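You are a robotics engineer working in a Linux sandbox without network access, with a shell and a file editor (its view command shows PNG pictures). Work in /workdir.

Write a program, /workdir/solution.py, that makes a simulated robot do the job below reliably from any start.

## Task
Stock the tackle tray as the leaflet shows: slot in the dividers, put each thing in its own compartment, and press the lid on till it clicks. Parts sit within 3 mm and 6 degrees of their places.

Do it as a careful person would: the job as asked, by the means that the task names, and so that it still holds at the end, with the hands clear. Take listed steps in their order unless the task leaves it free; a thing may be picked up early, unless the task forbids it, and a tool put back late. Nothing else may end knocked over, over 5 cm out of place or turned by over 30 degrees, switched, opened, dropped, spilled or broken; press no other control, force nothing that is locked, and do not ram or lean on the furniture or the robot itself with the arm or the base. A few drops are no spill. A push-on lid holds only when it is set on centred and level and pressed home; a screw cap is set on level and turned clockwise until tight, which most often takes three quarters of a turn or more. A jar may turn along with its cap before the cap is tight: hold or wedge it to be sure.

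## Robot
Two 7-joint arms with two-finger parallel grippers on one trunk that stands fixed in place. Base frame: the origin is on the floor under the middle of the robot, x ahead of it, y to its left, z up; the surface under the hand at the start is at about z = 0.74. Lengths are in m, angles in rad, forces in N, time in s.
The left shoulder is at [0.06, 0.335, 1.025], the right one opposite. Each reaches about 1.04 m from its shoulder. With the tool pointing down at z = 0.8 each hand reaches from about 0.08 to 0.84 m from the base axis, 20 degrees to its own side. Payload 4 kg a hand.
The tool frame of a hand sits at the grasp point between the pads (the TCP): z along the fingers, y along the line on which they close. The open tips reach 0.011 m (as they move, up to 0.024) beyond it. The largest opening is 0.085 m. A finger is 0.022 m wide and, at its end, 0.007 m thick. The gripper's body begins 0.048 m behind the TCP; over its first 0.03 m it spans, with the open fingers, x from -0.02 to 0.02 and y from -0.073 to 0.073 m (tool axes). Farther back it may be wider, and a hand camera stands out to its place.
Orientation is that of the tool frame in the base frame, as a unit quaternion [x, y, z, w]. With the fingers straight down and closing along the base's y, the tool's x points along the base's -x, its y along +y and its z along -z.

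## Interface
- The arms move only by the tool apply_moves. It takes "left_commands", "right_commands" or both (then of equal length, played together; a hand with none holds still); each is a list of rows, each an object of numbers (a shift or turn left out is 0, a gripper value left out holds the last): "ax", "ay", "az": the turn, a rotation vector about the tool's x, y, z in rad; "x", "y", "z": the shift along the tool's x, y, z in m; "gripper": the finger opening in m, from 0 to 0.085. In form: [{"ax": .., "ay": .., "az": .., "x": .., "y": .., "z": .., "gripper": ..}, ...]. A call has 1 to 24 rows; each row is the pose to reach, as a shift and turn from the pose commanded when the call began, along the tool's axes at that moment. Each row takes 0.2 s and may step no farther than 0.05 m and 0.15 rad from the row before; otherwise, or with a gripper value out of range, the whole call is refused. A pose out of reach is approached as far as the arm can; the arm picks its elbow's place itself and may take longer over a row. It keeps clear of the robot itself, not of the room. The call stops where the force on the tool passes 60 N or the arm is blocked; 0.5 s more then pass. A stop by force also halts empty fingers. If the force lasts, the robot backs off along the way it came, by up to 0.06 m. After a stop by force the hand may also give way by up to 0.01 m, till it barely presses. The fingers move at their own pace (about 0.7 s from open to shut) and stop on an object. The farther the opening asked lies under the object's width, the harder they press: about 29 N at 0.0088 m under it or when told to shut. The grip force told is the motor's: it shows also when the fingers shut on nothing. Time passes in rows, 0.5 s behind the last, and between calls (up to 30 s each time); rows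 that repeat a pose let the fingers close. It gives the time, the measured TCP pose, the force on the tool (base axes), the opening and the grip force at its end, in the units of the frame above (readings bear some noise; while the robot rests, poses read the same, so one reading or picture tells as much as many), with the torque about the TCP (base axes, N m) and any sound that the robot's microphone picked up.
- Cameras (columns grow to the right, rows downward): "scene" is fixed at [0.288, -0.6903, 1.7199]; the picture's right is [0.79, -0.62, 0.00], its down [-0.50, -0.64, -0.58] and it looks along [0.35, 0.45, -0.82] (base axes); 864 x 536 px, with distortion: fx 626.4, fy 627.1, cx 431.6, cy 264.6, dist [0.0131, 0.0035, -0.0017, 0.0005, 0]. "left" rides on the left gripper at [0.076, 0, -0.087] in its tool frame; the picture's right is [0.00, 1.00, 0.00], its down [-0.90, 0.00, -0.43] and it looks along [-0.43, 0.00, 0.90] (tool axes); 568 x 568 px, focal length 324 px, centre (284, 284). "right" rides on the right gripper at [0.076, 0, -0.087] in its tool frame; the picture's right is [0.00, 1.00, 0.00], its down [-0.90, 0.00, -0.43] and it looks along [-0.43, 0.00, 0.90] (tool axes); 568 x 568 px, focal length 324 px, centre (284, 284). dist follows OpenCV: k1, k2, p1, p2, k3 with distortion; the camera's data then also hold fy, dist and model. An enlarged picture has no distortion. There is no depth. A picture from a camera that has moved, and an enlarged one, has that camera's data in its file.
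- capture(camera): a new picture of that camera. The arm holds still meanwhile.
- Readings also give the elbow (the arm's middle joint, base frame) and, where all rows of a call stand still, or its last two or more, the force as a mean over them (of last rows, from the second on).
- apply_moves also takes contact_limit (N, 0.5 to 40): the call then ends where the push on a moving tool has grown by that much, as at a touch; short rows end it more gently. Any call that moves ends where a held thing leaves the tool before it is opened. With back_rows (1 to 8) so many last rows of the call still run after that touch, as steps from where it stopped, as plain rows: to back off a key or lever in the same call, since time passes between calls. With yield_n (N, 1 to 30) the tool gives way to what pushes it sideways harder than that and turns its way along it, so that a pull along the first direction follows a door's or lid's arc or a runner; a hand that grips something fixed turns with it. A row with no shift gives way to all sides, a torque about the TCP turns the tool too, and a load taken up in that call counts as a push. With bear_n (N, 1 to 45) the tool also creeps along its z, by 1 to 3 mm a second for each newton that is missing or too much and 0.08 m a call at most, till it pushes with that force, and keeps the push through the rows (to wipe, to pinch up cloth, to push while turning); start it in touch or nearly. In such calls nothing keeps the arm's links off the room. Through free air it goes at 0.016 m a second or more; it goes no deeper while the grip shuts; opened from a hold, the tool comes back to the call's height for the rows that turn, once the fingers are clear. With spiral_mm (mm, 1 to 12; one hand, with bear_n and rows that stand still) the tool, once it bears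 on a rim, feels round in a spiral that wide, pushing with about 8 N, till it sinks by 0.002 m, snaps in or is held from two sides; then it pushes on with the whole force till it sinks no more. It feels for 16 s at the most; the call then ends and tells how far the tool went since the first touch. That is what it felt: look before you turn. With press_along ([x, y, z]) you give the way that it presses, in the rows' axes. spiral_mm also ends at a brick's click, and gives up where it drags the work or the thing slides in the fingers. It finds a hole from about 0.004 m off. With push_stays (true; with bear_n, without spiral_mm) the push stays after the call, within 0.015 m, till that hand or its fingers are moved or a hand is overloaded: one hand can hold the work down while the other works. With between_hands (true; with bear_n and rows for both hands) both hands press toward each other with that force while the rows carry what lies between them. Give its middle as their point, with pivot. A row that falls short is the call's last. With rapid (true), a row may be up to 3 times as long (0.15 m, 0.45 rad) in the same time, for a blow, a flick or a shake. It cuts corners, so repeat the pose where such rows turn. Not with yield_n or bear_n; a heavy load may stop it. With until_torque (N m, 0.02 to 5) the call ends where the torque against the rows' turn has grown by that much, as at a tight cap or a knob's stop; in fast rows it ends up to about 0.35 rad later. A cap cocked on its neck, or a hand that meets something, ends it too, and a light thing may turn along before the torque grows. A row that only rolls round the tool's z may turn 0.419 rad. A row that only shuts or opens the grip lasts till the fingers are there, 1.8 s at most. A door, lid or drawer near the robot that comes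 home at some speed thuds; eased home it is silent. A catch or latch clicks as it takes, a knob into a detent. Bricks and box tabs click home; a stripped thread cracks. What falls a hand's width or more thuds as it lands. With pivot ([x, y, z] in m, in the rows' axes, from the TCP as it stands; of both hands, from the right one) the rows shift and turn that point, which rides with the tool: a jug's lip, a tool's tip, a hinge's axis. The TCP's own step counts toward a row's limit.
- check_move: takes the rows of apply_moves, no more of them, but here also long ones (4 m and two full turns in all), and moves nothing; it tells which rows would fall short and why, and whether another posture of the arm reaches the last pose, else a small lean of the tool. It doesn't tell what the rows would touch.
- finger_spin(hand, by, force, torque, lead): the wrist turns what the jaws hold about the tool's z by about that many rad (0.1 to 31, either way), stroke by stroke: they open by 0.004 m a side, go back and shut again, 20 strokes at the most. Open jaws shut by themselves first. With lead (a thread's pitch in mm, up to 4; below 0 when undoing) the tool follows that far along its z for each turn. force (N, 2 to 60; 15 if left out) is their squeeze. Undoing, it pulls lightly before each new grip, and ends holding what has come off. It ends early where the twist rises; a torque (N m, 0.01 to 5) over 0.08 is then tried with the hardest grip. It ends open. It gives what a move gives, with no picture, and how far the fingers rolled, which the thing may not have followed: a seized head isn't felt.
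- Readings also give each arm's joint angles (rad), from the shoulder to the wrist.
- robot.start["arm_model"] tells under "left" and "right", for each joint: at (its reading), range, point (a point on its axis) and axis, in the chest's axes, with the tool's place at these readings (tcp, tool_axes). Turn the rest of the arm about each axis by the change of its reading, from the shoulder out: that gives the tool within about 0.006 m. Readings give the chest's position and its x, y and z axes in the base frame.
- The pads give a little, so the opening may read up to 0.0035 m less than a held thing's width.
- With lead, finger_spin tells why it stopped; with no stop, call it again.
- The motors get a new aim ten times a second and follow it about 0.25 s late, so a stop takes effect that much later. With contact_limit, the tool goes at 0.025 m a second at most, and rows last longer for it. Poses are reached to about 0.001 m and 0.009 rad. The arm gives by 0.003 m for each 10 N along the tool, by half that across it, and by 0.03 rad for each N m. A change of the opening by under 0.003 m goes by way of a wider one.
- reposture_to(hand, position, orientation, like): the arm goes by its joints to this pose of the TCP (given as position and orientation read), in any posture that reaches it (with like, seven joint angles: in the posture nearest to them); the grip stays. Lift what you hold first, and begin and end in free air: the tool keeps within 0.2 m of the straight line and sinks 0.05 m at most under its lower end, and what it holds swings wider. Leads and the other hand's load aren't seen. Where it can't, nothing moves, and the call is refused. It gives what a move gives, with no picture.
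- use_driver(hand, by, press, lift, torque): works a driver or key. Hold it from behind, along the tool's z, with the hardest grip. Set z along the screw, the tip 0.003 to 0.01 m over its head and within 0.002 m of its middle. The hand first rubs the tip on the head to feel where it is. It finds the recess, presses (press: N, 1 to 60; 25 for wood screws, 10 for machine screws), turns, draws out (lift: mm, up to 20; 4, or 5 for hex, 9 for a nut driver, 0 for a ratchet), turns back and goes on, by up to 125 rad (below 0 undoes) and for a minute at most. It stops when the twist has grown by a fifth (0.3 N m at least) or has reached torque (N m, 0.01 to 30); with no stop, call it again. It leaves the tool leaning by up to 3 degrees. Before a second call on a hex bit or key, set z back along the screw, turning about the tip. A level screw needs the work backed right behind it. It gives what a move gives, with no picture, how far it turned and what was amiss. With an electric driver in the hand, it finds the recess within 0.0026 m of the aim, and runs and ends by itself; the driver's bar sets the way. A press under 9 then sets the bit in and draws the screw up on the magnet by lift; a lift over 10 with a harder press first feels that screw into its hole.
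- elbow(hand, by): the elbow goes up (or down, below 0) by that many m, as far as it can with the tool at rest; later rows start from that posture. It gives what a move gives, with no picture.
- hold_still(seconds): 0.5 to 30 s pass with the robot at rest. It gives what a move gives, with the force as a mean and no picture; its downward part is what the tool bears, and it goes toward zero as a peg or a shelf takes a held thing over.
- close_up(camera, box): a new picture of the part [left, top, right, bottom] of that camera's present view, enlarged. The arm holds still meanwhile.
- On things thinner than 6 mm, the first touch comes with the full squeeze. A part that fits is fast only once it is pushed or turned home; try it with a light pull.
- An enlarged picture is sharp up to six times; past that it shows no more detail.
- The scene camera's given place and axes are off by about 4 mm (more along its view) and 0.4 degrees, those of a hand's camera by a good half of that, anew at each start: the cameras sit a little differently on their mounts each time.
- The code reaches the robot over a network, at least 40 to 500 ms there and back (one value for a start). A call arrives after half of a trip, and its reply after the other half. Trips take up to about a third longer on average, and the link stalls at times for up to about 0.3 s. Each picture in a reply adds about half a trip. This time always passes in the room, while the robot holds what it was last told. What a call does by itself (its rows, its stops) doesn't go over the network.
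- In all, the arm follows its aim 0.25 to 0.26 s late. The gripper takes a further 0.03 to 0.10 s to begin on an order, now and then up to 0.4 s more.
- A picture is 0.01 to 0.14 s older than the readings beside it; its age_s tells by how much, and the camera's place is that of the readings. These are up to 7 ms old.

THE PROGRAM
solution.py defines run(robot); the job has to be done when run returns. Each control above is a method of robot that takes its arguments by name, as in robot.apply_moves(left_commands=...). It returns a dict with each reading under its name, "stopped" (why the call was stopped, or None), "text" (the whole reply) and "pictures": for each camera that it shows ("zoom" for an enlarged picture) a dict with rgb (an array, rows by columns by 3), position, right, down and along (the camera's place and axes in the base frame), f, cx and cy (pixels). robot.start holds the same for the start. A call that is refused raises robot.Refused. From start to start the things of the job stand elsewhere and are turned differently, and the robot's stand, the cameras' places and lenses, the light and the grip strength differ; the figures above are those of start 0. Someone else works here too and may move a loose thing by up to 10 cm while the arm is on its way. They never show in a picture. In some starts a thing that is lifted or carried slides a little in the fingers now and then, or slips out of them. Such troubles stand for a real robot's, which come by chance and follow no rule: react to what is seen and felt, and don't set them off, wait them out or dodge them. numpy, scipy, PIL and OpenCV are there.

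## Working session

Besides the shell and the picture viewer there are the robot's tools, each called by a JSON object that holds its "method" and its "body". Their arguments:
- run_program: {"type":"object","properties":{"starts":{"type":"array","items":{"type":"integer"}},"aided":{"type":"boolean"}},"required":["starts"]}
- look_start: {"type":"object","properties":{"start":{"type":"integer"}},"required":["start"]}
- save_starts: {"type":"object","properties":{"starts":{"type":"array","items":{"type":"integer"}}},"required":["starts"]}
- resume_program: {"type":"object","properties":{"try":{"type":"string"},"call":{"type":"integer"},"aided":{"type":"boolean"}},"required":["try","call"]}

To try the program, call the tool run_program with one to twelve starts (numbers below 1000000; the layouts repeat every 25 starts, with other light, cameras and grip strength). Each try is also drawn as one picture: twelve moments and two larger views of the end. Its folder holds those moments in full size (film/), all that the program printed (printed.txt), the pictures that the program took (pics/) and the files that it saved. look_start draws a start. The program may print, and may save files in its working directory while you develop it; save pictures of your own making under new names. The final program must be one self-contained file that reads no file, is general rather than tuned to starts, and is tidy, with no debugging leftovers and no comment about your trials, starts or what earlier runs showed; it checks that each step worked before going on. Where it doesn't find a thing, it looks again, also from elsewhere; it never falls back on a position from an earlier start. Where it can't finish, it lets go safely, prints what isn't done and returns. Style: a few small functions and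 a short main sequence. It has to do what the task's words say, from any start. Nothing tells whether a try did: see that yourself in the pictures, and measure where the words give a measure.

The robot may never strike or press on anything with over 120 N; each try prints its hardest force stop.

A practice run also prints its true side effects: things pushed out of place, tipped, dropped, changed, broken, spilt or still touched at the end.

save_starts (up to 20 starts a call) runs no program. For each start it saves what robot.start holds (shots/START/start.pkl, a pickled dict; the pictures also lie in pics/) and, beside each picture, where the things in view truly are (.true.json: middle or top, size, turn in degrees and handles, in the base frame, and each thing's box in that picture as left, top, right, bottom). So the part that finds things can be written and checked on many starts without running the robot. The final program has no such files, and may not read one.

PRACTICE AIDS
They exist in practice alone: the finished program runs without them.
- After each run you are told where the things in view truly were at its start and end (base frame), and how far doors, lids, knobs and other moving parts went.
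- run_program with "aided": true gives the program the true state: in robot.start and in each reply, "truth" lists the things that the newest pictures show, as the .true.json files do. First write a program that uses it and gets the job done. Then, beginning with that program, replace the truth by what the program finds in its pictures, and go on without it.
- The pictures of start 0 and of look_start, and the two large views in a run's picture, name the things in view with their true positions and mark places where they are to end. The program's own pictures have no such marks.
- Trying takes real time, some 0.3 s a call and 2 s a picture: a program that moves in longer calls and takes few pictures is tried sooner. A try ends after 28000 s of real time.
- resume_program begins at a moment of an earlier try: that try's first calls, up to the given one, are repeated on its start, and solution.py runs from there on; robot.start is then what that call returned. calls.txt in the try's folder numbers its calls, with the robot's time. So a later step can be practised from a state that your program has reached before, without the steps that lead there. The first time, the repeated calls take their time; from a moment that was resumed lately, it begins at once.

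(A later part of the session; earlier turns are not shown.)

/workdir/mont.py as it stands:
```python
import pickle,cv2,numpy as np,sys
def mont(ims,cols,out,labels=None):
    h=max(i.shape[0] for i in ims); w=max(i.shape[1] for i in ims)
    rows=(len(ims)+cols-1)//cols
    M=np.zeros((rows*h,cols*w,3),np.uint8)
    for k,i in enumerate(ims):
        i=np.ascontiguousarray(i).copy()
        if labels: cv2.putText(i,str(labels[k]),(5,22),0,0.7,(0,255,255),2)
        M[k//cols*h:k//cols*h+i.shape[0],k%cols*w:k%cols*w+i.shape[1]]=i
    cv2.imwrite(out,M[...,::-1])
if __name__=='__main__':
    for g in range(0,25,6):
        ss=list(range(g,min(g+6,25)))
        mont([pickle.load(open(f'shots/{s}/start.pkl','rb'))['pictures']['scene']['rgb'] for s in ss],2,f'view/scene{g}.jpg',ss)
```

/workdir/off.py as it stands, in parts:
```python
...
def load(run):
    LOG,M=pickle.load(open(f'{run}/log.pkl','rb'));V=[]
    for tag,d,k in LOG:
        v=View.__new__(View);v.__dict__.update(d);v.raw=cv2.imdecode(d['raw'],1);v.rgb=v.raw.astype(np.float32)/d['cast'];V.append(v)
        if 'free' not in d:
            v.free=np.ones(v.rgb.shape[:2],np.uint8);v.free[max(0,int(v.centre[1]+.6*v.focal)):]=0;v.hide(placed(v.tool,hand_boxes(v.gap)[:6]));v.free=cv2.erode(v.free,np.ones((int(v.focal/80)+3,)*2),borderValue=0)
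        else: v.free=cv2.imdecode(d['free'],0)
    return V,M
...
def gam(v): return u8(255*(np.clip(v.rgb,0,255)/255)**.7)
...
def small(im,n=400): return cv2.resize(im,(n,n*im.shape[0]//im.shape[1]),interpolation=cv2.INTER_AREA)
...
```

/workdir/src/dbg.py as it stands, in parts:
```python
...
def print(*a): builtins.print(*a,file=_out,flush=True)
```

```bash
cd /workdir && cat src/d_shape.py src/e_find.py src/g_lid.py src/dbg.py src/x_div.py
```

```text
# ---------------------------------------------------------------- what things look like

# A paint's direction in the plane of log(red/green) and log(blue/green), its spread (degrees) and least strength.
HUES = {"red": (-5, 14, 0.45), "pink": (34, 23, 0.3), "blue": (100, 62, 0.38), "yellow": (-84, 18, 0.45), "teal": (155, 20, 0.3),
        "green": (-138, 24, 0.48), "orange": (-38, 17, 0.75), "mat": (-148, 40, 0.12), "wood": (-42, 25, 0.25)}


def soft(value):
    return np.clip(0.5 + value, 0, 1).astype(np.float32)


def morph(image, operation, size):
    size = int(size) // 2 * 2 + 1
    return cv2.morphologyEx(image, operation, cv2.getStructuringElement(cv2.MORPH_ELLIPSE, (size, size)))


def paint_map(rgb, paint, scale):
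    """How much each pixel looks like the paint, from 0 to 1; scale is in pixels per mm."""
    logs = np.log(cv2.GaussianBlur(rgb, (0, 0), max(0.6, 0.25 * scale)) + 6)
    light, chroma = logs.max(2), logs[..., 0] - logs[..., 1] + 1j * (logs[..., 2] - logs[..., 1])
    if paint in HUES:
        hue, spread, least = HUES[paint]
        chroma = chroma * np.exp(-1j * np.radians(hue))
        likeness = soft(3 * (chroma.real / least - 1)) * soft((spread - abs(np.angle(chroma, deg=True))) / 6)
        return morph(likeness, cv2.MORPH_CLOSE, 3 * scale)
    if paint == "spot":
        return soft(morph(light, cv2.MORPH_BLACKHAT, 5 * scale) - 0.6)
    if paint == "brass":
        return morph(soft(5 * morph(-chroma.imag, cv2.MORPH_TOPHAT, 3 * scale) - 1), cv2.MORPH_DILATE, 3 * scale)
    grey = soft((0.16 - abs(chroma - 0.02 - 0.02j)) / 0.12)
    light = light - np.median(light)
    if paint == "lead":
        return 0.6 * grey + 0.4 * soft(-2.5 * light - 0.6)
    return np.maximum(grey * soft(2 * light + 1), soft(3 * (logs.min(2) - np.median(logs.max(2))) - 0.5))


def lathe(profile, sides=24):
    """Corners of a body turned about z, from its profile of (z, radius) in mm."""
    angles = np.arange(sides) * 2 * np.pi / sides
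    return 1e-3 * np.array([(r * np.cos(a), r * np.sin(a), z) for z, r in profile for a in angles])


def ball(radius):
    return lathe([(radius * np.cos(a), radius * np.sin(a)) for a in np.linspace(0.15, np.pi - 0.15, 11)])


def skin(corners, count):
    """Samples of a convex body's surface: rows of point and normal, the normal as long as the sample's area."""
    middle, half = (corners.max(0) + corners.min(0)) / 2, np.ptp(corners, axis=0) / 2
    z, angle = np.linspace(1, -1, 2 * count + 1)[1::2], 2.39996 * np.arange(count)
    rays = half * np.c_[np.sqrt(1 - z * z) * np.cos(angle), np.sqrt(1 - z * z) * np.sin(angle), z]
    planes = ConvexHull(corners - middle).equations
    nearness = rays @ planes[:, :3].T / -planes[:, 3]
    normals, reach = planes[nearness.argmax(1), :3], 1 / nearness.max(1, keepdims=True)
    areas = 4 * np.pi / count * half.prod() * reach ** 2 / (rays * normals).sum(1, keepdims=True)
    return np.c_[middle + rays * reach, normals * areas]


@dataclass
class Shape:
    """A thing in its own frame, as it is to lie in the tray: z up, and x along it toward its head."""
    hull: np.ndarray
    patches: list                 # (paint, surface samples, weight); paint None is the thing's own colour
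    grip: np.ndarray              # where the fingers take it
    width: float                  # across the fingers
    round: bool = True


def lure(profile, thickness, spot, bill):
    """A lure on its flank, with a white belly and bill toward y and a dark spot on either side."""
    widest, radius = max(profile, key=lambda ring: ring[1])
    hull = lathe(profile, 16)[:, ::-1] * [1, 1, thickness / 2 / radius]
    body, dot = skin(hull, 600), skin(ball(1) * spot[2:], 40)
    belly = unit(body[:, 4:])[:, 0]
    dot = dot[dot[:, 2] > 0] + 1e-3 * np.array([*spot[:2], 0.48 * thickness, 0, 0, 0])
    plate = 1e-3 * np.array([(x, y + side, z * up) for x, y, z in bill for side in (-0.7, 0.7) for up in (-1, 1)])
    patches = [(None, body[belly < 0.7], 1), ("white", body[belly > 0.8], 1), ("white", skin(plate, 60), 2),
               ("spot", np.r_[dot, dot * [1, 1, -1, 1, 1, -1]], 12)]
    return Shape(hull, patches, 1e-3 * widest * X, 2e-3 * radius, round=False)


def bobber():
    body, button = skin(ball(14.5), 500), skin(ball(3.3) + 0.0145 * Z, 120)
    patches = [(None, body[:250], 1), ("white", body[250:], 0.5), ("white", button[:45], 4)]
    return Shape(ball(14.5), patches, 0.002 * Z, 0.029)


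def sinker():
    hull = lathe([(-10, 8.5), (-8.7, 9.9), (-7, 10.4), (0, 9.2), (7, 7.2), (13.5, 3.3)])
    return Shape(hull, [(None, skin(hull, 400), 1), ("brass", skin(ball(2) + 0.016 * Z, 40), 8)], -0.002 * Z, 0.0205)


def pot():
    cap, body = lathe([(4.5, 16.7), (10, 16.7), (11, 15.8)]), lathe([(-11, 16), (4.5, 16)])
    top, side = skin(cap, 600), skin(body, 300)
    patches = [(None, top[unit(top[:, 3:])[:, 2] > -0.5], 1), ("white", side[abs(unit(side[:, 3:])[:, 2]) < 0.5], 0.3)]
    return Shape(np.r_[cap, body], patches, 0.013 * Z, 0.0335)


MINNOW = lure([(-52, 1.6), (-38, 4.8), (-28, 6.5), (-18, 7.8), (-8, 8.8), (6, 9.5), (22, 9), (32, 7.9), (42, 5.6), (49, 1.8)],
              16.4, (14.3, -1.9, 2.3, 1.2, 0.1), [(46.3, 3.5, 3.3), (55.3, 8, 5.2)])
CRANKBAIT = lure([(-31.6, 2), (-18, 7.5), (-8, 10.8), (0, 12.5), (6, 13), (12, 12.3), (17, 10.5), (22, 7.3), (25.5, 2.5)],
                 18, (5.7, -2.7, 1.4, 1.8, 0.1), [(23.7, 4.7, 4), (33.2, 9.3, 7)])
BOBBER, SINKER, POT = bobber(), sinker(), pot()


class Evidence:
    """What one view says for and against poses of a shape near a point."""

    def __init__(self, view, shape, colour, point):
        self.shape, self.inverse, self.focal = shape, np.linalg.inv(view.pose), np.float32(view.focal)
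        scale = 1e-3 * view.focal / np.linalg.norm(point - view.pose[:3, 3])
        length = int(1e3 * np.ptp(shape.hull, axis=0).max() * scale)
        side = length + int(70 * scale)
        corner = np.round(view.project(point) - side / 2)
        window = np.indices((side, side)).T + corner
        rgb, free = sample(view.rgb, window), sample(view.free, window).astype(np.float32)
        self.centre, self.patches = (view.centre - corner).astype(np.float32), []
        for paint, samples, weight in shape.patches:
            likeness = paint_map(rgb, paint or colour, scale)
            likeness = (likeness - np.maximum(0.4, cv2.blur(likeness, (2 * length,) * 2))) * free
            self.patches.append((cv2.GaussianBlur(weight * likeness, (0, 0), 0.4 * scale), samples.astype(np.float32)))
        logs = cv2.GaussianBlur(np.log(rgb + 10), (0, 0), max(0.7, 0.4 * scale))
        slope = np.stack(np.gradient(logs, axis=(1, 0)), -1) * scale
        slope = np.take_along_axis(slope, (slope ** 2).sum(3, keepdims=True).argmax(2, keepdims=True), 2)[:, :, 0]
        self.slope = (slope / (np.linalg.norm(slope, axis=2, keepdims=True) + 0.15) * free[..., None]).astype(np.float32)

    def pixels(self, local, points):
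        points = points.astype(np.float32) @ local[:, :3, :3].transpose(0, 2, 1) + local[:, None, :3, 3]
        return points[..., :2] * (self.focal / points[..., 2:]) + self.centre

    def agreement(self, poses):
        """For each pose, how well the paints and the outline agree with the view; each is about 1 at best."""
        local = (self.inverse @ poses).astype(np.float32)
        eye = -unit((local[:, None, :3, 3] @ local[:, :3, :3])[:, 0])
        paint = sum((sample(likeness, self.pixels(local, samples[:, :3])) * np.maximum(eye @ samples[:, 3:].T, 0)).sum(1)
                    for likeness, samples in self.patches)
        hull = self.pixels(local, self.shape.hull)
        rim = np.take_along_axis(hull, (COMPASS @ hull.transpose(0, 2, 1)).argmax(2)[..., None], 1)
        sides = np.roll(rim, -1, 1) - rim
        edge = sum(abs((sample(self.slope, rim + k * sides)[..., ::-1] * sides) @ np.float32([1, -1])).sum(1) for k in (0.17, 0.5, 0.83))
        return paint / (0.45 * np.ptp(self.shape.hull, axis=0)[:2].prod()), edge / (2.2 * np.linalg.norm(sides, axis=2).sum(1))


COMPASS = np.float32([(np.cos(a), np.sin(a)) for a in np.arange(32) * np.pi / 16])
CHANCE = np.random.default_rng(0)


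def jiggled(poses, spread, count):
    """So many random variations of each pose, most of them small."""
    steps = CHANCE.normal(size=(len(poses) * count, 6)) * CHANCE.random((len(poses) * count, 6)) ** 2 * spread
    return np.repeat(poses, count, 0) @ frame(steps[:, :3], turn(steps[:, 3:]))


def search(views, shape, colour, poses, spread, prior, rounds=30):
    """Climb from the poses to the one that agrees best with the views; gives it and its agreement with each."""
    evidence = [Evidence(view, shape, colour, poses[:, :3, 3].mean(0)) for view in views]

    def merit(poses):
        return np.mean([sum(one.agreement(poses)) for one in evidence], axis=0) / 2 - prior(poses)

    values = merit(poses)
    for part in np.linspace(0, 1, rounds):
        keep = np.argsort(-values)[:int(40 * 0.06 ** part)]
        poses, values, count = poses[keep], values[keep], 240 // len(keep)
        tried = jiggled(poses, np.multiply(spread, 0.15 ** part), count)
        merits = merit(tried)
        best = merits.reshape(-1, count).argmax(1) + count * np.arange(len(keep))
        better = merits[best] > values
        poses[better], values[better] = tried[best[better]], merits[best[better]]
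    pose = poses[values.argmax()]
    return pose, np.array([one.agreement(pose[None]) for one in evidence])[..., 0]


def foot(shape, poses):
    """The height of a shape's lowest point."""
    return poses[..., 2, 3] + (poses[..., 2, :3] @ shape.hull.T).min(-1)


def search_lying(views, shape, colour, point, rounds=30):
    """The pose of a thing that lies near the point, any way up."""
    count = 1200
    rolls = CHANCE.uniform(-np.pi, np.pi, (count, 1)) * (np.arange(count)[:, None] % 4 > 0)
    poses = frame(point + CHANCE.normal(size=(count, 3)) * 0.005, turn(CHANCE.uniform(-np.pi, np.pi, (count, 1)) * Z) @ turn(rolls * X))
    poses[:, 2, 3] += CHANCE.uniform(TABLE, FLOOR, count) - foot(shape, poses)

    def prior(poses):
        height = foot(shape, poses)
        return 30 * abs(height - np.clip(height, TABLE, FLOOR)) + 0.01 * np.minimum(np.arccos(np.clip(poses[:, 2, 2], -1, 1)) / 0.1, 1)

    return search(views, shape, colour, poses, [0.005] * 3 + [0.6, 0.3, 0.3], prior, rounds)


# ---------------------------------------------------------------- finding the tackle

@dataclass(eq=False)
class Thing:
    name: str
    shape: Shape
    colour: str
    lane: int
    span: tuple                   # the slots between which its compartment lies
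    pose: np.ndarray = None       # where it was last seen or put
    moves: int = 0
    done: bool = False

    @property
    def ends(self):
        return np.clip(SLOT * np.array(self.span) + (0.001, -0.001), WALL - TRAY_HALF[1], TRAY_HALF[1] - WALL)

    @property
    def place(self):
        """Its pose in the tray's frame: in the middle of its compartment, head to the left."""
        return frame((self.lane * LANE, self.ends.mean(), FLOOR - RIM - self.shape.hull[:, 2].min()), turn(np.pi / 2 * Z))


def leaflet():
    return [Thing("blue minnow", MINNOW, "blue", 1, (0, 3)), Thing("pink minnow", MINNOW, "pink", 1, (-3, 0)),
            Thing("red crankbait", CRANKBAIT, "red", 0, (1, 3)), Thing("yellow crankbait", CRANKBAIT, "yellow", 0, (-1, 1)),
            Thing("green crankbait", CRANKBAIT, "green", 0, (-3, -1)),
            Thing("first bobber", BOBBER, "red", -1, (2, 3)), Thing("second bobber", BOBBER, "red", -1, (1, 2)),
            Thing("first sinker", SINKER, "lead", -1, (0, 1)), Thing("second sinker", SINKER, "lead", -1, (-1, 0)),
            Thing("split shot pot", POT, "lead", -1, (-2, -1)), Thing("swivel pot", POT, "blue", -1, (-3, -2))]


def sightings(view, grid, shape, colour):
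    """Likely poses of one kind of thing in a wide view, each with its merit."""
    points = grid.points(MAT + 0.008)
    likeness = sample(paint_map(view.rgb, colour, 1), view.project(points))
    size = 0.3 * shape.width / grid.cell
    response = (cv2.GaussianBlur(likeness, (0, 0), size) - cv2.GaussianBlur(likeness, (0, 0), 2.5 * size)) * view.shows(points)
    peaks = np.argwhere((response > 0.12) & (response == ndimage.maximum_filter(response, int(0.04 / grid.cell))))
    peaks = sorted(map(tuple, peaks), key=lambda peak: -response[peak])[:6]
    found = [search_lying([view], shape, colour, points[peak], rounds=12) for peak in peaks]
    return [(agreement.mean(), pose) for pose, agreement in found]


# ---------------------------------------------------------------- the lid
# Its frame lies in the middle of the underside of its skirt, with y along the handle.

LID_HALF, LID_TOP, HANDLE_TOP = np.array([0.0944, 0.1394]), 0.0098, 0.028
LID_CORNERS = np.c_[LID_HALF * [(1, 1), (-1, 1), (-1, -1), (1, -1)], [LID_TOP] * 4]
LID_FRAME = along_lines([(0.98 * a + 0.02 * b, 0.02 * a + 0.98 * b) for a, b in zip(LID_CORNERS, np.roll(LID_CORNERS, 1, 0))], 0.004)
HANDLE = along_lines([[(x, -0.03, HANDLE_TOP), (x, 0.03, HANDLE_TOP)] for x in (-0.003, 0, 0.003)], 0.004)


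def navy(rgb):
    """How much bluer than the mat and the wood each pixel is."""
    red, green, blue = np.moveaxis(rgb, -1, 0)
    return np.maximum(100 * (blue - np.maximum(red, 0.5 * (red + green))) / (cv2.blur(green, (15, 15)) + 15), 0)


def match_lid(view, pose, reach):
    return match_strips(view, navy(view.rgb), pose, LID_FRAME, 0.0026, reach, 1.0)


def spot_lid(view):
    grid = Grid(view.pose[:3, 3], 0.4, 0.002)
    points = grid.points(MAT + LID_TOP)
    response = np.minimum(sample(navy(view.rgb), view.project(points)) / 20, 1) * view.shows(points)
    response = cv2.morphologyEx(response, cv2.MORPH_TOPHAT, np.ones((13, 13)))
    pose, score = find_pattern(grid, response, MAT, np.r_[LID_FRAME[0], HANDLE[0]], np.radians(np.arange(-90, 90, 1.5)))
    print('  spot lid',show(pose),score)
    return pose if score > 0.2 else None


def find_lid(bench):
    arm = bench.right
    for x, y in ((-0.1, -0.36), (-0.1, -0.55), (0.05, -0.4), (-0.1, -0.1)):
        arm.face(placed(bench.tray, (x, y, 0)), 0.34, slant=-0.2)
        pose = spot_lid(arm.snap())
        if pose is not None:
            views = []
            for twist in (1.2, -1.2):
                arm.face(pose[:3, 3], 0.28, twist, -0.35)
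                views.append(arm.snap())
            pose, count = fit_pose(match_lid, views, pose, [0.01] * 3 + [0.05] * 3, (0.01, 0.005, 0.002, 0.001))
            print('  lid',show(pose),count)
            if count > 60:
                return pose
    raise Trouble("the lid was not found")


def put_lid(bench):
    arm = bench.right
    bench.watch(arm.other)
    pose = find_lid(bench)
    hold = pinch(0.0135 * Z, attitude(-np.pi / 2), 0.014)
    if not arm.reaches(pose @ hold):
        pose = nudged(pose, [0, 0, 0, 0, 0, np.pi])
    arm.travel(shifted(pose @ hold, 0.025 * Z), gap=0.04)
    if not arm.feel(pose @ hold):
        print('  touched',between(pose@hold,arm.pose)*1e3)
    arm.grip(0)
    print('  grip',arm.gap,arm.force)
    arm.travel(bench.tray @ frame(0.012 * Z) @ hold)
    pose = arm.pose @ np.linalg.inv(hold)
    p0=pose;t0=bench.tray
    views = bench.two_views(arm, placed(pose,(0,0,0)), 0.3)
    pose, count = fit_pose(match_lid, views, pose, [0.005] * 3 + [0.05] * 3, (0.01, 0.005, 0.002, 0.001))
    print('  in hand',between(p0,pose)*1e3,count,'track',between(arm.aim,arm.pose)*1e3,'tray',between(t0,bench.tray)*1e3,arm.force)
    hold = np.linalg.inv(pose) @ arm.aim
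    arm.move(bench.tray @ frame(0.02 * Z) @ hold, bench.tray @ frame(0.004 * Z) @ hold, pace=0.005)
    r=arm.feel(bench.tray @ frame(-0.014 * Z) @ hold, limit=5, pace=0.001)
    print('  set',r,arm.force,arm.reply['right_torque'],between(bench.tray@hold,arm.pose)*1e3,extra(arm))
    arm.other.snap(placed(bench.tray,(-.09,.135,0)),.06)
    for f in (10,20,30,40):
        r=arm.feel(shifted(arm.aim,-.02*Z), limit=f, pace=0.001)
        print('  press',f,r,arm.force,arm.reply['right_torque'],between(bench.tray@hold,arm.pose)*1e3,extra(arm))
        if 'snap' in arm.reply['text']: break
    arm.other.snap(placed(bench.tray,(-.09,.135,0)),.06)
    arm.grip(0.04)
    arm.move(shifted(arm.aim, 0.06 * Z), rest=0)
    views = bench.two_views(arm, placed(pose,(0,0,0)), 0.3)
    pose, count = fit_pose(match_lid, views, bench.tray@frame(-.006*Z), [0.005] * 3 + [0.05] * 3, (0.01, 0.005, 0.002, 0.001))
    print('  end',between(bench.tray,pose)*1e3,count)


# ---- debug
import pickle, time
LOG=[]
def keep(tag,v,**k):
    d=dict(v.__dict__);d['rgb']=None;d['free']=cv2.imencode('.png',v.free)[1];d['raw']=cv2.imencode('.png',v.raw)[1];LOG.append((tag,d,k))
_vi=View.__init__
def _init(self,picture,arm):
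    _vi(self,picture,arm);self.raw=picture['rgb'];self.tool=arm.pose;self.gap=arm.gap;self.other=(arm.other.pose,arm.other.gap);self.cast=arm.cast.copy();self.side=arm.side;self.n=len(LOG);self.t=arm.reply['t'];keep('v',self)
View.__init__=_init
np.set_printoptions(suppress=True,linewidth=200,precision=2)
def show(p): return f"{np.round(p[:3,3]*1e3,1)} {np.round(np.degrees(turn_of(p)),2)}"
def extra(arm): return [l[:150] for l in arm.reply['text'].split('\n') if not l.startswith(('left_','right_','t:','chest')) and 'joints allow' not in l and 'as was asked' not in l]
import builtins
_out=open('out.txt','w')
def print(*a): builtins.print(*a,file=_out,flush=True)
def run(robot):
  M={}
  try:
    b=Bench(robot);b.calibrate();print(show(b.tray))
    for lane,slot in SLOTS:
        print(lane,slot)
        try: slot_divider(b,lane,slot)
        except Trouble as e: print('TROUBLE',e)
    for k in range(3):
        try: put_lid(b);break
        except Trouble as e: print('TROUBLE',e,extra(b.right))
    b.right.park();b.left.park()
  finally:
    pickle.dump((LOG,M),open('log.pkl','wb'))
```

```bash
cd /workdir && cat off.py t5.py t4.py
```

```text
import glob,sys,os
def load_src(*names):
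    return ''.join(open(f'/workdir/src/{n}.py').read() for n in names)
exec(''.join(open(f).read() for f in sorted(glob.glob('/workdir/src/[a-h]_*.py'))))
import pickle,time
from mont import mont
np.set_printoptions(suppress=True,linewidth=200,precision=2)
def show(p): return f"{np.round(p[:3,3]*1e3,1)} {np.round(np.degrees(turn_of(p)),1)}"
def load(run):
    LOG,M=pickle.load(open(f'{run}/log.pkl','rb'));V=[]
    for tag,d,k in LOG:
        v=View.__new__(View);v.__dict__.update(d);v.raw=cv2.imdecode(d['raw'],1);v.rgb=v.raw.astype(np.float32)/d['cast'];V.append(v)
        if 'free' not in d:
            v.free=np.ones(v.rgb.shape[:2],np.uint8);v.free[max(0,int(v.centre[1]+.6*v.focal)):]=0;v.hide(placed(v.tool,hand_boxes(v.gap)[:6]));v.free=cv2.erode(v.free,np.ones((int(v.focal/80)+3,)*2),borderValue=0)
        else: v.free=cv2.imdecode(d['free'],0)
    return V,M
def u8(a): return np.ascontiguousarray(np.clip(a,0,255).astype(np.uint8))
def gam(v): return u8(255*(np.clip(v.rgb,0,255)/255)**.7)
def dots(im,px,c=(0,255,255),r=1):
    for p in px: cv2.circle(im,tuple(np.round(np.clip(p,-99,9999)*16).astype(int).tolist()),int(r*16),c,-1,cv2.LINE_AA,4)
def cont(im,m,c=(0,255,255)): cv2.drawContours(im,cv2.findContours((m>0).astype(np.uint8),cv2.RETR_LIST,1)[0],-1,c,1)
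def small(im,n=400): return cv2.resize(im,(n,n*im.shape[0]//im.shape[1]),interpolation=cv2.INTER_AREA)
def kind(name):
    sh={'minnow':MINNOW,'crankbait':CRANKBAIT,'bobber':BOBBER,'sinker':SINKER}[name.split()[1]]
    return sh,{'round':'red','bell':'lead'}.get(name.split()[0],name.split()[0])
def draw(v,sh,p,n=200,zoom=True):
    im=gam(v);dots(im,v.project(placed(p,outline(v,p,sh.hull,60 if v.focal>400 else 16)[0])),r=v.focal/1000)
    for paint,S,w in sh.patches:
        if w>1.5 and v.focal>400:
            vis=(S[:,3:]@p[:3,:3].T)@(v.pose[:3,3]-p[:3,3])>0;dots(im,v.project(placed(p,S[vis,:3]))[::2],(255,0,255),1)
    if zoom:
        h=int((np.ptp(sh.hull,axis=0).max()/2+.012)*v.focal/np.linalg.norm(v.pose[:3,3]-p[:3,3]))
        im=cv2.getRectSubPix(im,(2*h,2*h),tuple(np.clip(v.project(p[:3,3]),0,567).tolist()))
    return small(im,n)
def tilt(p): return np.degrees(np.arccos(np.clip(p[2,2],-1,1)))
from off import *
import json
def truth(s):
    T={}
    for f in glob.glob(f'/workdir/shots/{s%25}/pics/*.true.json'):
        d=json.load(open(f))
        for t in (d if isinstance(d,list) else d.get('things',d)):
            if t['name']!='divider': T[tuple(t['centre'])]=t['name']
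    return T
ims=[];lab=[]
for r in (27,53,36,16,42,19):
    V,M=load(f'runs/009_start{r}');grid=Grid(placed(M['tray'],(0,0,0)),np.array([.32,.62]),.002);T=truth(r);t0=time.time()
    S=[]
    for k in M['survey']:
        for th in leaflet():
            if 'second' in th.name: continue
            S+=[(m,th,p,V[k]) for m,p in sightings(V[k],grid,th.shape,th.colour)]
    S.sort(key=lambda s:-s[0]);A=[]
    for m,th,p,v in S:
        if all(np.linalg.norm((p-q[2])[:2,3])>.018 for q in A): A.append((m,th,p,v))
    print(r,len(S),round(time.time()-t0))
    for m,th,p,v in A[:18]: ims.append(draw(v,th.shape,p,90));cv2.putText(ims[-1],f'{m:.2f} {th.name.split()[-1][:4]}',(1,12),0,.45,(255,255,255),1)
mont(ims,18,'view/a.jpg')
from off import *
ims=[]
for r in (27,53,36,16,42,19):
    V,M=load(f'runs/009_start{r}')
    for t,a,b in M['things']:
        sh,col=kind(t['name']);c=np.array(t['centre']);t0=time.time()
        views=[v for v in (V[a],V[b]) if v.shows(c[None])[0]]
        p,ag=search_lying(views,sh,col,c+np.random.randn(3)*.005)
        print(r,t['name'][:12],(p[:3,3]-c)*1e3,'tilt',t['tilt'],round(tilt(p)),'yaw',None if sh.round else round(np.degrees(wrap(bearing(-p[:,0])-np.radians(t['yaw']))),1),'foot',round(foot(sh,p)*1e3,1),ag.ravel(),round(time.time()-t0,1))
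        if t['tilt'] or sh is SINKER: ims+=[draw(v,sh,p,170) for v in views]
mont(ims,8,'view/a.jpg')
```

View /workdir/start0/pics/000_scene.png

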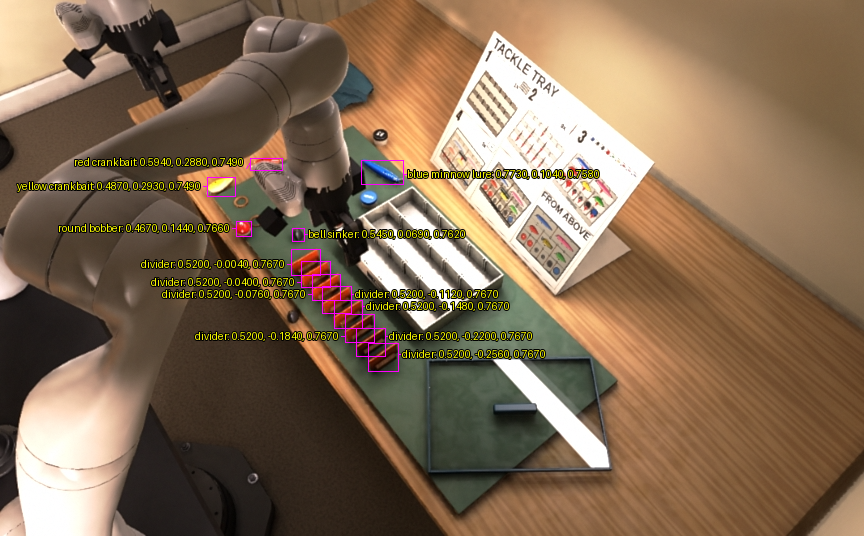

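```bash
cd /workdir && ls runs runs/013_* view && cat src/x_collect.py && python - <<'E'
import json,glob
for f in sorted(glob.glob('shots/11/pics/*scene.true.json')):
    d=json.load(open(f))
    for t in (d if isinstance(d,list) else d.get('things',d)): print(t)
E
```

```text
runs:
002_start1
004_start1
005_start22
006_start22
007_start1
008_start1
009_start16
009_start19
009_start27
009_start36
009_start42
009_start53
010_start16
010_start26
011_start22
012_start16
012_start26
012_start27
013_start16

runs/013_start16:
calls.txt
film
film.png
log.pkl
out.txt
pics
printed.txt
solution.py

view:
a.jpg
a.png
b.jpg
lid.jpg
scene0.jpg
scene12.jpg
scene18.jpg
scene24.jpg
scene6.jpg
def run(robot):
  try:
    left,right=Arm(robot,'left'),Arm(robot,'right')
    left.park()
    tray,v=find_tray(right);print('rough',show(tray))
    tray=calibrate(right,[v]+circle_tray(right,tray),tray,LEVEL);print('tray',show(tray),right.mount*1e3,right.cast)
    M={'tray':tray}
    right.face(placed(tray,(-.19,0,0)),.2,0,-.2);M['rack']=right.snap().n
    right.face(placed(tray,(-.16,-.36,-.03)),.36,0,-.2);M['lid']=right.snap().n
    right.park()
    t2=calibrate(left,circle_tray(left,tray),tray,LEVEL);print('left tray',show(t2),left.mount*1e3,left.cast)
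    M['survey']=[]
    for x,y in ((-.2,.1),(-.2,.34),(.02,.3)):
        left.face(placed(tray,(x,y,-.04)),.32,0,-.2);M['survey'].append(left.snap().n)
    M['things']=[]
    for t in TRUTH(robot):
        c=np.array(t['centre']);s=max(t['size'])+.06
        if not(t['tilt'] or 'sink' in t['name'] or np.random.rand()<.3): continue
        left.face(c,.2);a=left.snap(c,s).n
        left.face(c,.18,1.2,-.4);b=left.snap(c,s).n
        M['things'].append((t,a,b))
  finally:
    pickle.dump((LOG,M),open('log.pkl','wb'))
def TRUTH(robot):
    t=robot.start['truth'];t=t['things'] if isinstance(t,dict) else t
    return [x for x in t if x['name']!='divider']
{'name': 'divider', 'centre': [0.52, -0.004, 0.767], 'size': [0.057, 0.002, 0.034], 'yaw': 0.0, 'tilt': 0, 'foot_top_z': [0.75, 0.784], 'box': [363, 289, 368, 325]}
{'name': 'divider', 'centre': [0.52, -0.04, 0.767], 'size': [0.057, 0.002, 0.034], 'yaw': 0.0, 'tilt': 0, 'foot_top_z': [0.75, 0.784], 'box': [383, 291, 389, 326]}
{'name': 'divider', 'centre': [0.52, -0.076, 0.767], 'size': [0.057, 0.002, 0.034], 'yaw': 0.0, 'tilt': 0, 'foot_top_z': [0.75, 0.784], 'box': [404, 292, 409, 328]}
{'name': 'divider', 'centre': [0.52, -0.112, 0.767], 'size': [0.057, 0.002, 0.034], 'yaw': 0.0, 'tilt': 0, 'foot_top_z': [0.75, 0.784], 'box': [425, 294, 429, 329]}
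{'name': 'divider', 'centre': [0.52, -0.148, 0.767], 'size': [0.057, 0.002, 0.034], 'yaw': 0.0, 'tilt': 0, 'foot_top_z': [0.75, 0.784], 'box': [446, 295, 449, 331]}
{'name': 'divider', 'centre': [0.52, -0.184, 0.767], 'size': [0.057, 0.002, 0.034], 'yaw': 0.0, 'tilt': 0, 'foot_top_z': [0.75, 0.784], 'box': [466, 297, 470, 333]}
{'name': 'divider', 'centre': [0.52, -0.22, 0.767], 'size': [0.057, 0.002, 0.034], 'yaw': 0.0, 'tilt': 0, 'foot_top_z': [0.75, 0.784], 'box': [487, 316, 491, 334]}
{'name': 'divider', 'centre': [0.52, -0.256, 0.767], 'size': [0.057, 0.002, 0.034], 'yaw': 0.0, 'tilt': 0, 'foot_top_z': [0.75, 0.784], 'box': [508, 307, 512, 325]}
{'name': 'blue minnow lure', 'centre': [0.831, 0.114, 0.753], 'size': [0.106, 0.019, 0.016], 'yaw': 154.0, 'tilt': 54, 'foot_top_z': [0.731, 0.775], 'box': [304, 119, 336, 164]}
{'name': 'pink minnow lure', 'centre': [0.639, 0.294, 0.748], 'size': [0.106, 0.019, 0.016], 'yaw': -157.0, 'tilt': 0, 'foot_top_z': [0.74, 0.756], 'box': [200, 207, 219, 261]}
{'name': 'red crankbait', 'centre': [0.502, 0.307, 0.749], 'size': [0.064, 0.026, 0.018], 'yaw': 46.0, 'tilt': 178, 'foot_top_z': [0.739, 0.759], 'box': [179, 290, 202, 315]}
{'name': 'yellow crankbait', 'centre': [0.711, 0.169, 0.759], 'size': [0.064, 0.026, 0.018], 'yaw': 96.0, 'tilt': 0, 'foot_top_z': [0.75, 0.768], 'box': [263, 190, 300, 205]}
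{'name': 'green crankbait', 'centre': [0.519, 0.087, 0.759], 'size': [0.064, 0.026, 0.018], 'yaw': -170.0, 'tilt': 0, 'foot_top_z': [0.75, 0.768], 'box': [305, 287, 322, 325]}
{'name': 'round bobber', 'centre': [0.447, 0.316, 0.753], 'size': [0.029, 0.029, 0.032], 'yaw': -69.0, 'tilt': 112, 'foot_top_z': [0.728, 0.777], 'box': [172, 337, 188, 345]}
{'name': 'round bobber', 'centre': [0.438, -0.014, 0.754], 'size': [0.029, 0.029, 0.032], 'yaw': 94.0, 'tilt': 68, 'foot_top_z': [0.733, 0.775], 'box': [359, 346, 376, 364]}
{'name': 'bell sinker', 'centre': [0.772, 0.056, 0.762], 'size': [0.02, 0.02, 0.024], 'yaw': 81.0, 'tilt': 0, 'foot_top_z': [0.75, 0.774], 'box': [343, 166, 354, 179]}
```

```bash
cd /workdir && cat mont.py && cat > t6.py <<'E'
from off import *
ims=[]
for r in (36,19):
    V,M=load(f'runs/009_start{r}')
    for k in M['survey']: ims.append(small(gam(V[k]),480))
mont(ims,3,'view/a.jpg')
E
python t6.py
```

```text
import pickle,cv2,numpy as np,sys
def mont(ims,cols,out,labels=None):
    h=max(i.shape[0] for i in ims); w=max(i.shape[1] for i in ims)
    rows=(len(ims)+cols-1)//cols
    M=np.zeros((rows*h,cols*w,3),np.uint8)
    for k,i in enumerate(ims):
        i=np.ascontiguousarray(i).copy()
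        if labels: cv2.putText(i,str(labels[k]),(5,22),0,0.7,(0,255,255),2)
        M[k//cols*h:k//cols*h+i.shape[0],k%cols*w:k%cols*w+i.shape[1]]=i
    cv2.imwrite(out,M[...,::-1])
if __name__=='__main__':
    for g in range(0,25,6):
        ss=list(range(g,min(g+6,25)))
        mont([pickle.load(open(f'shots/{s}/start.pkl','rb'))['pictures']['scene']['rgb'] for s in ss],2,f'view/scene{g}.jpg',ss)
```

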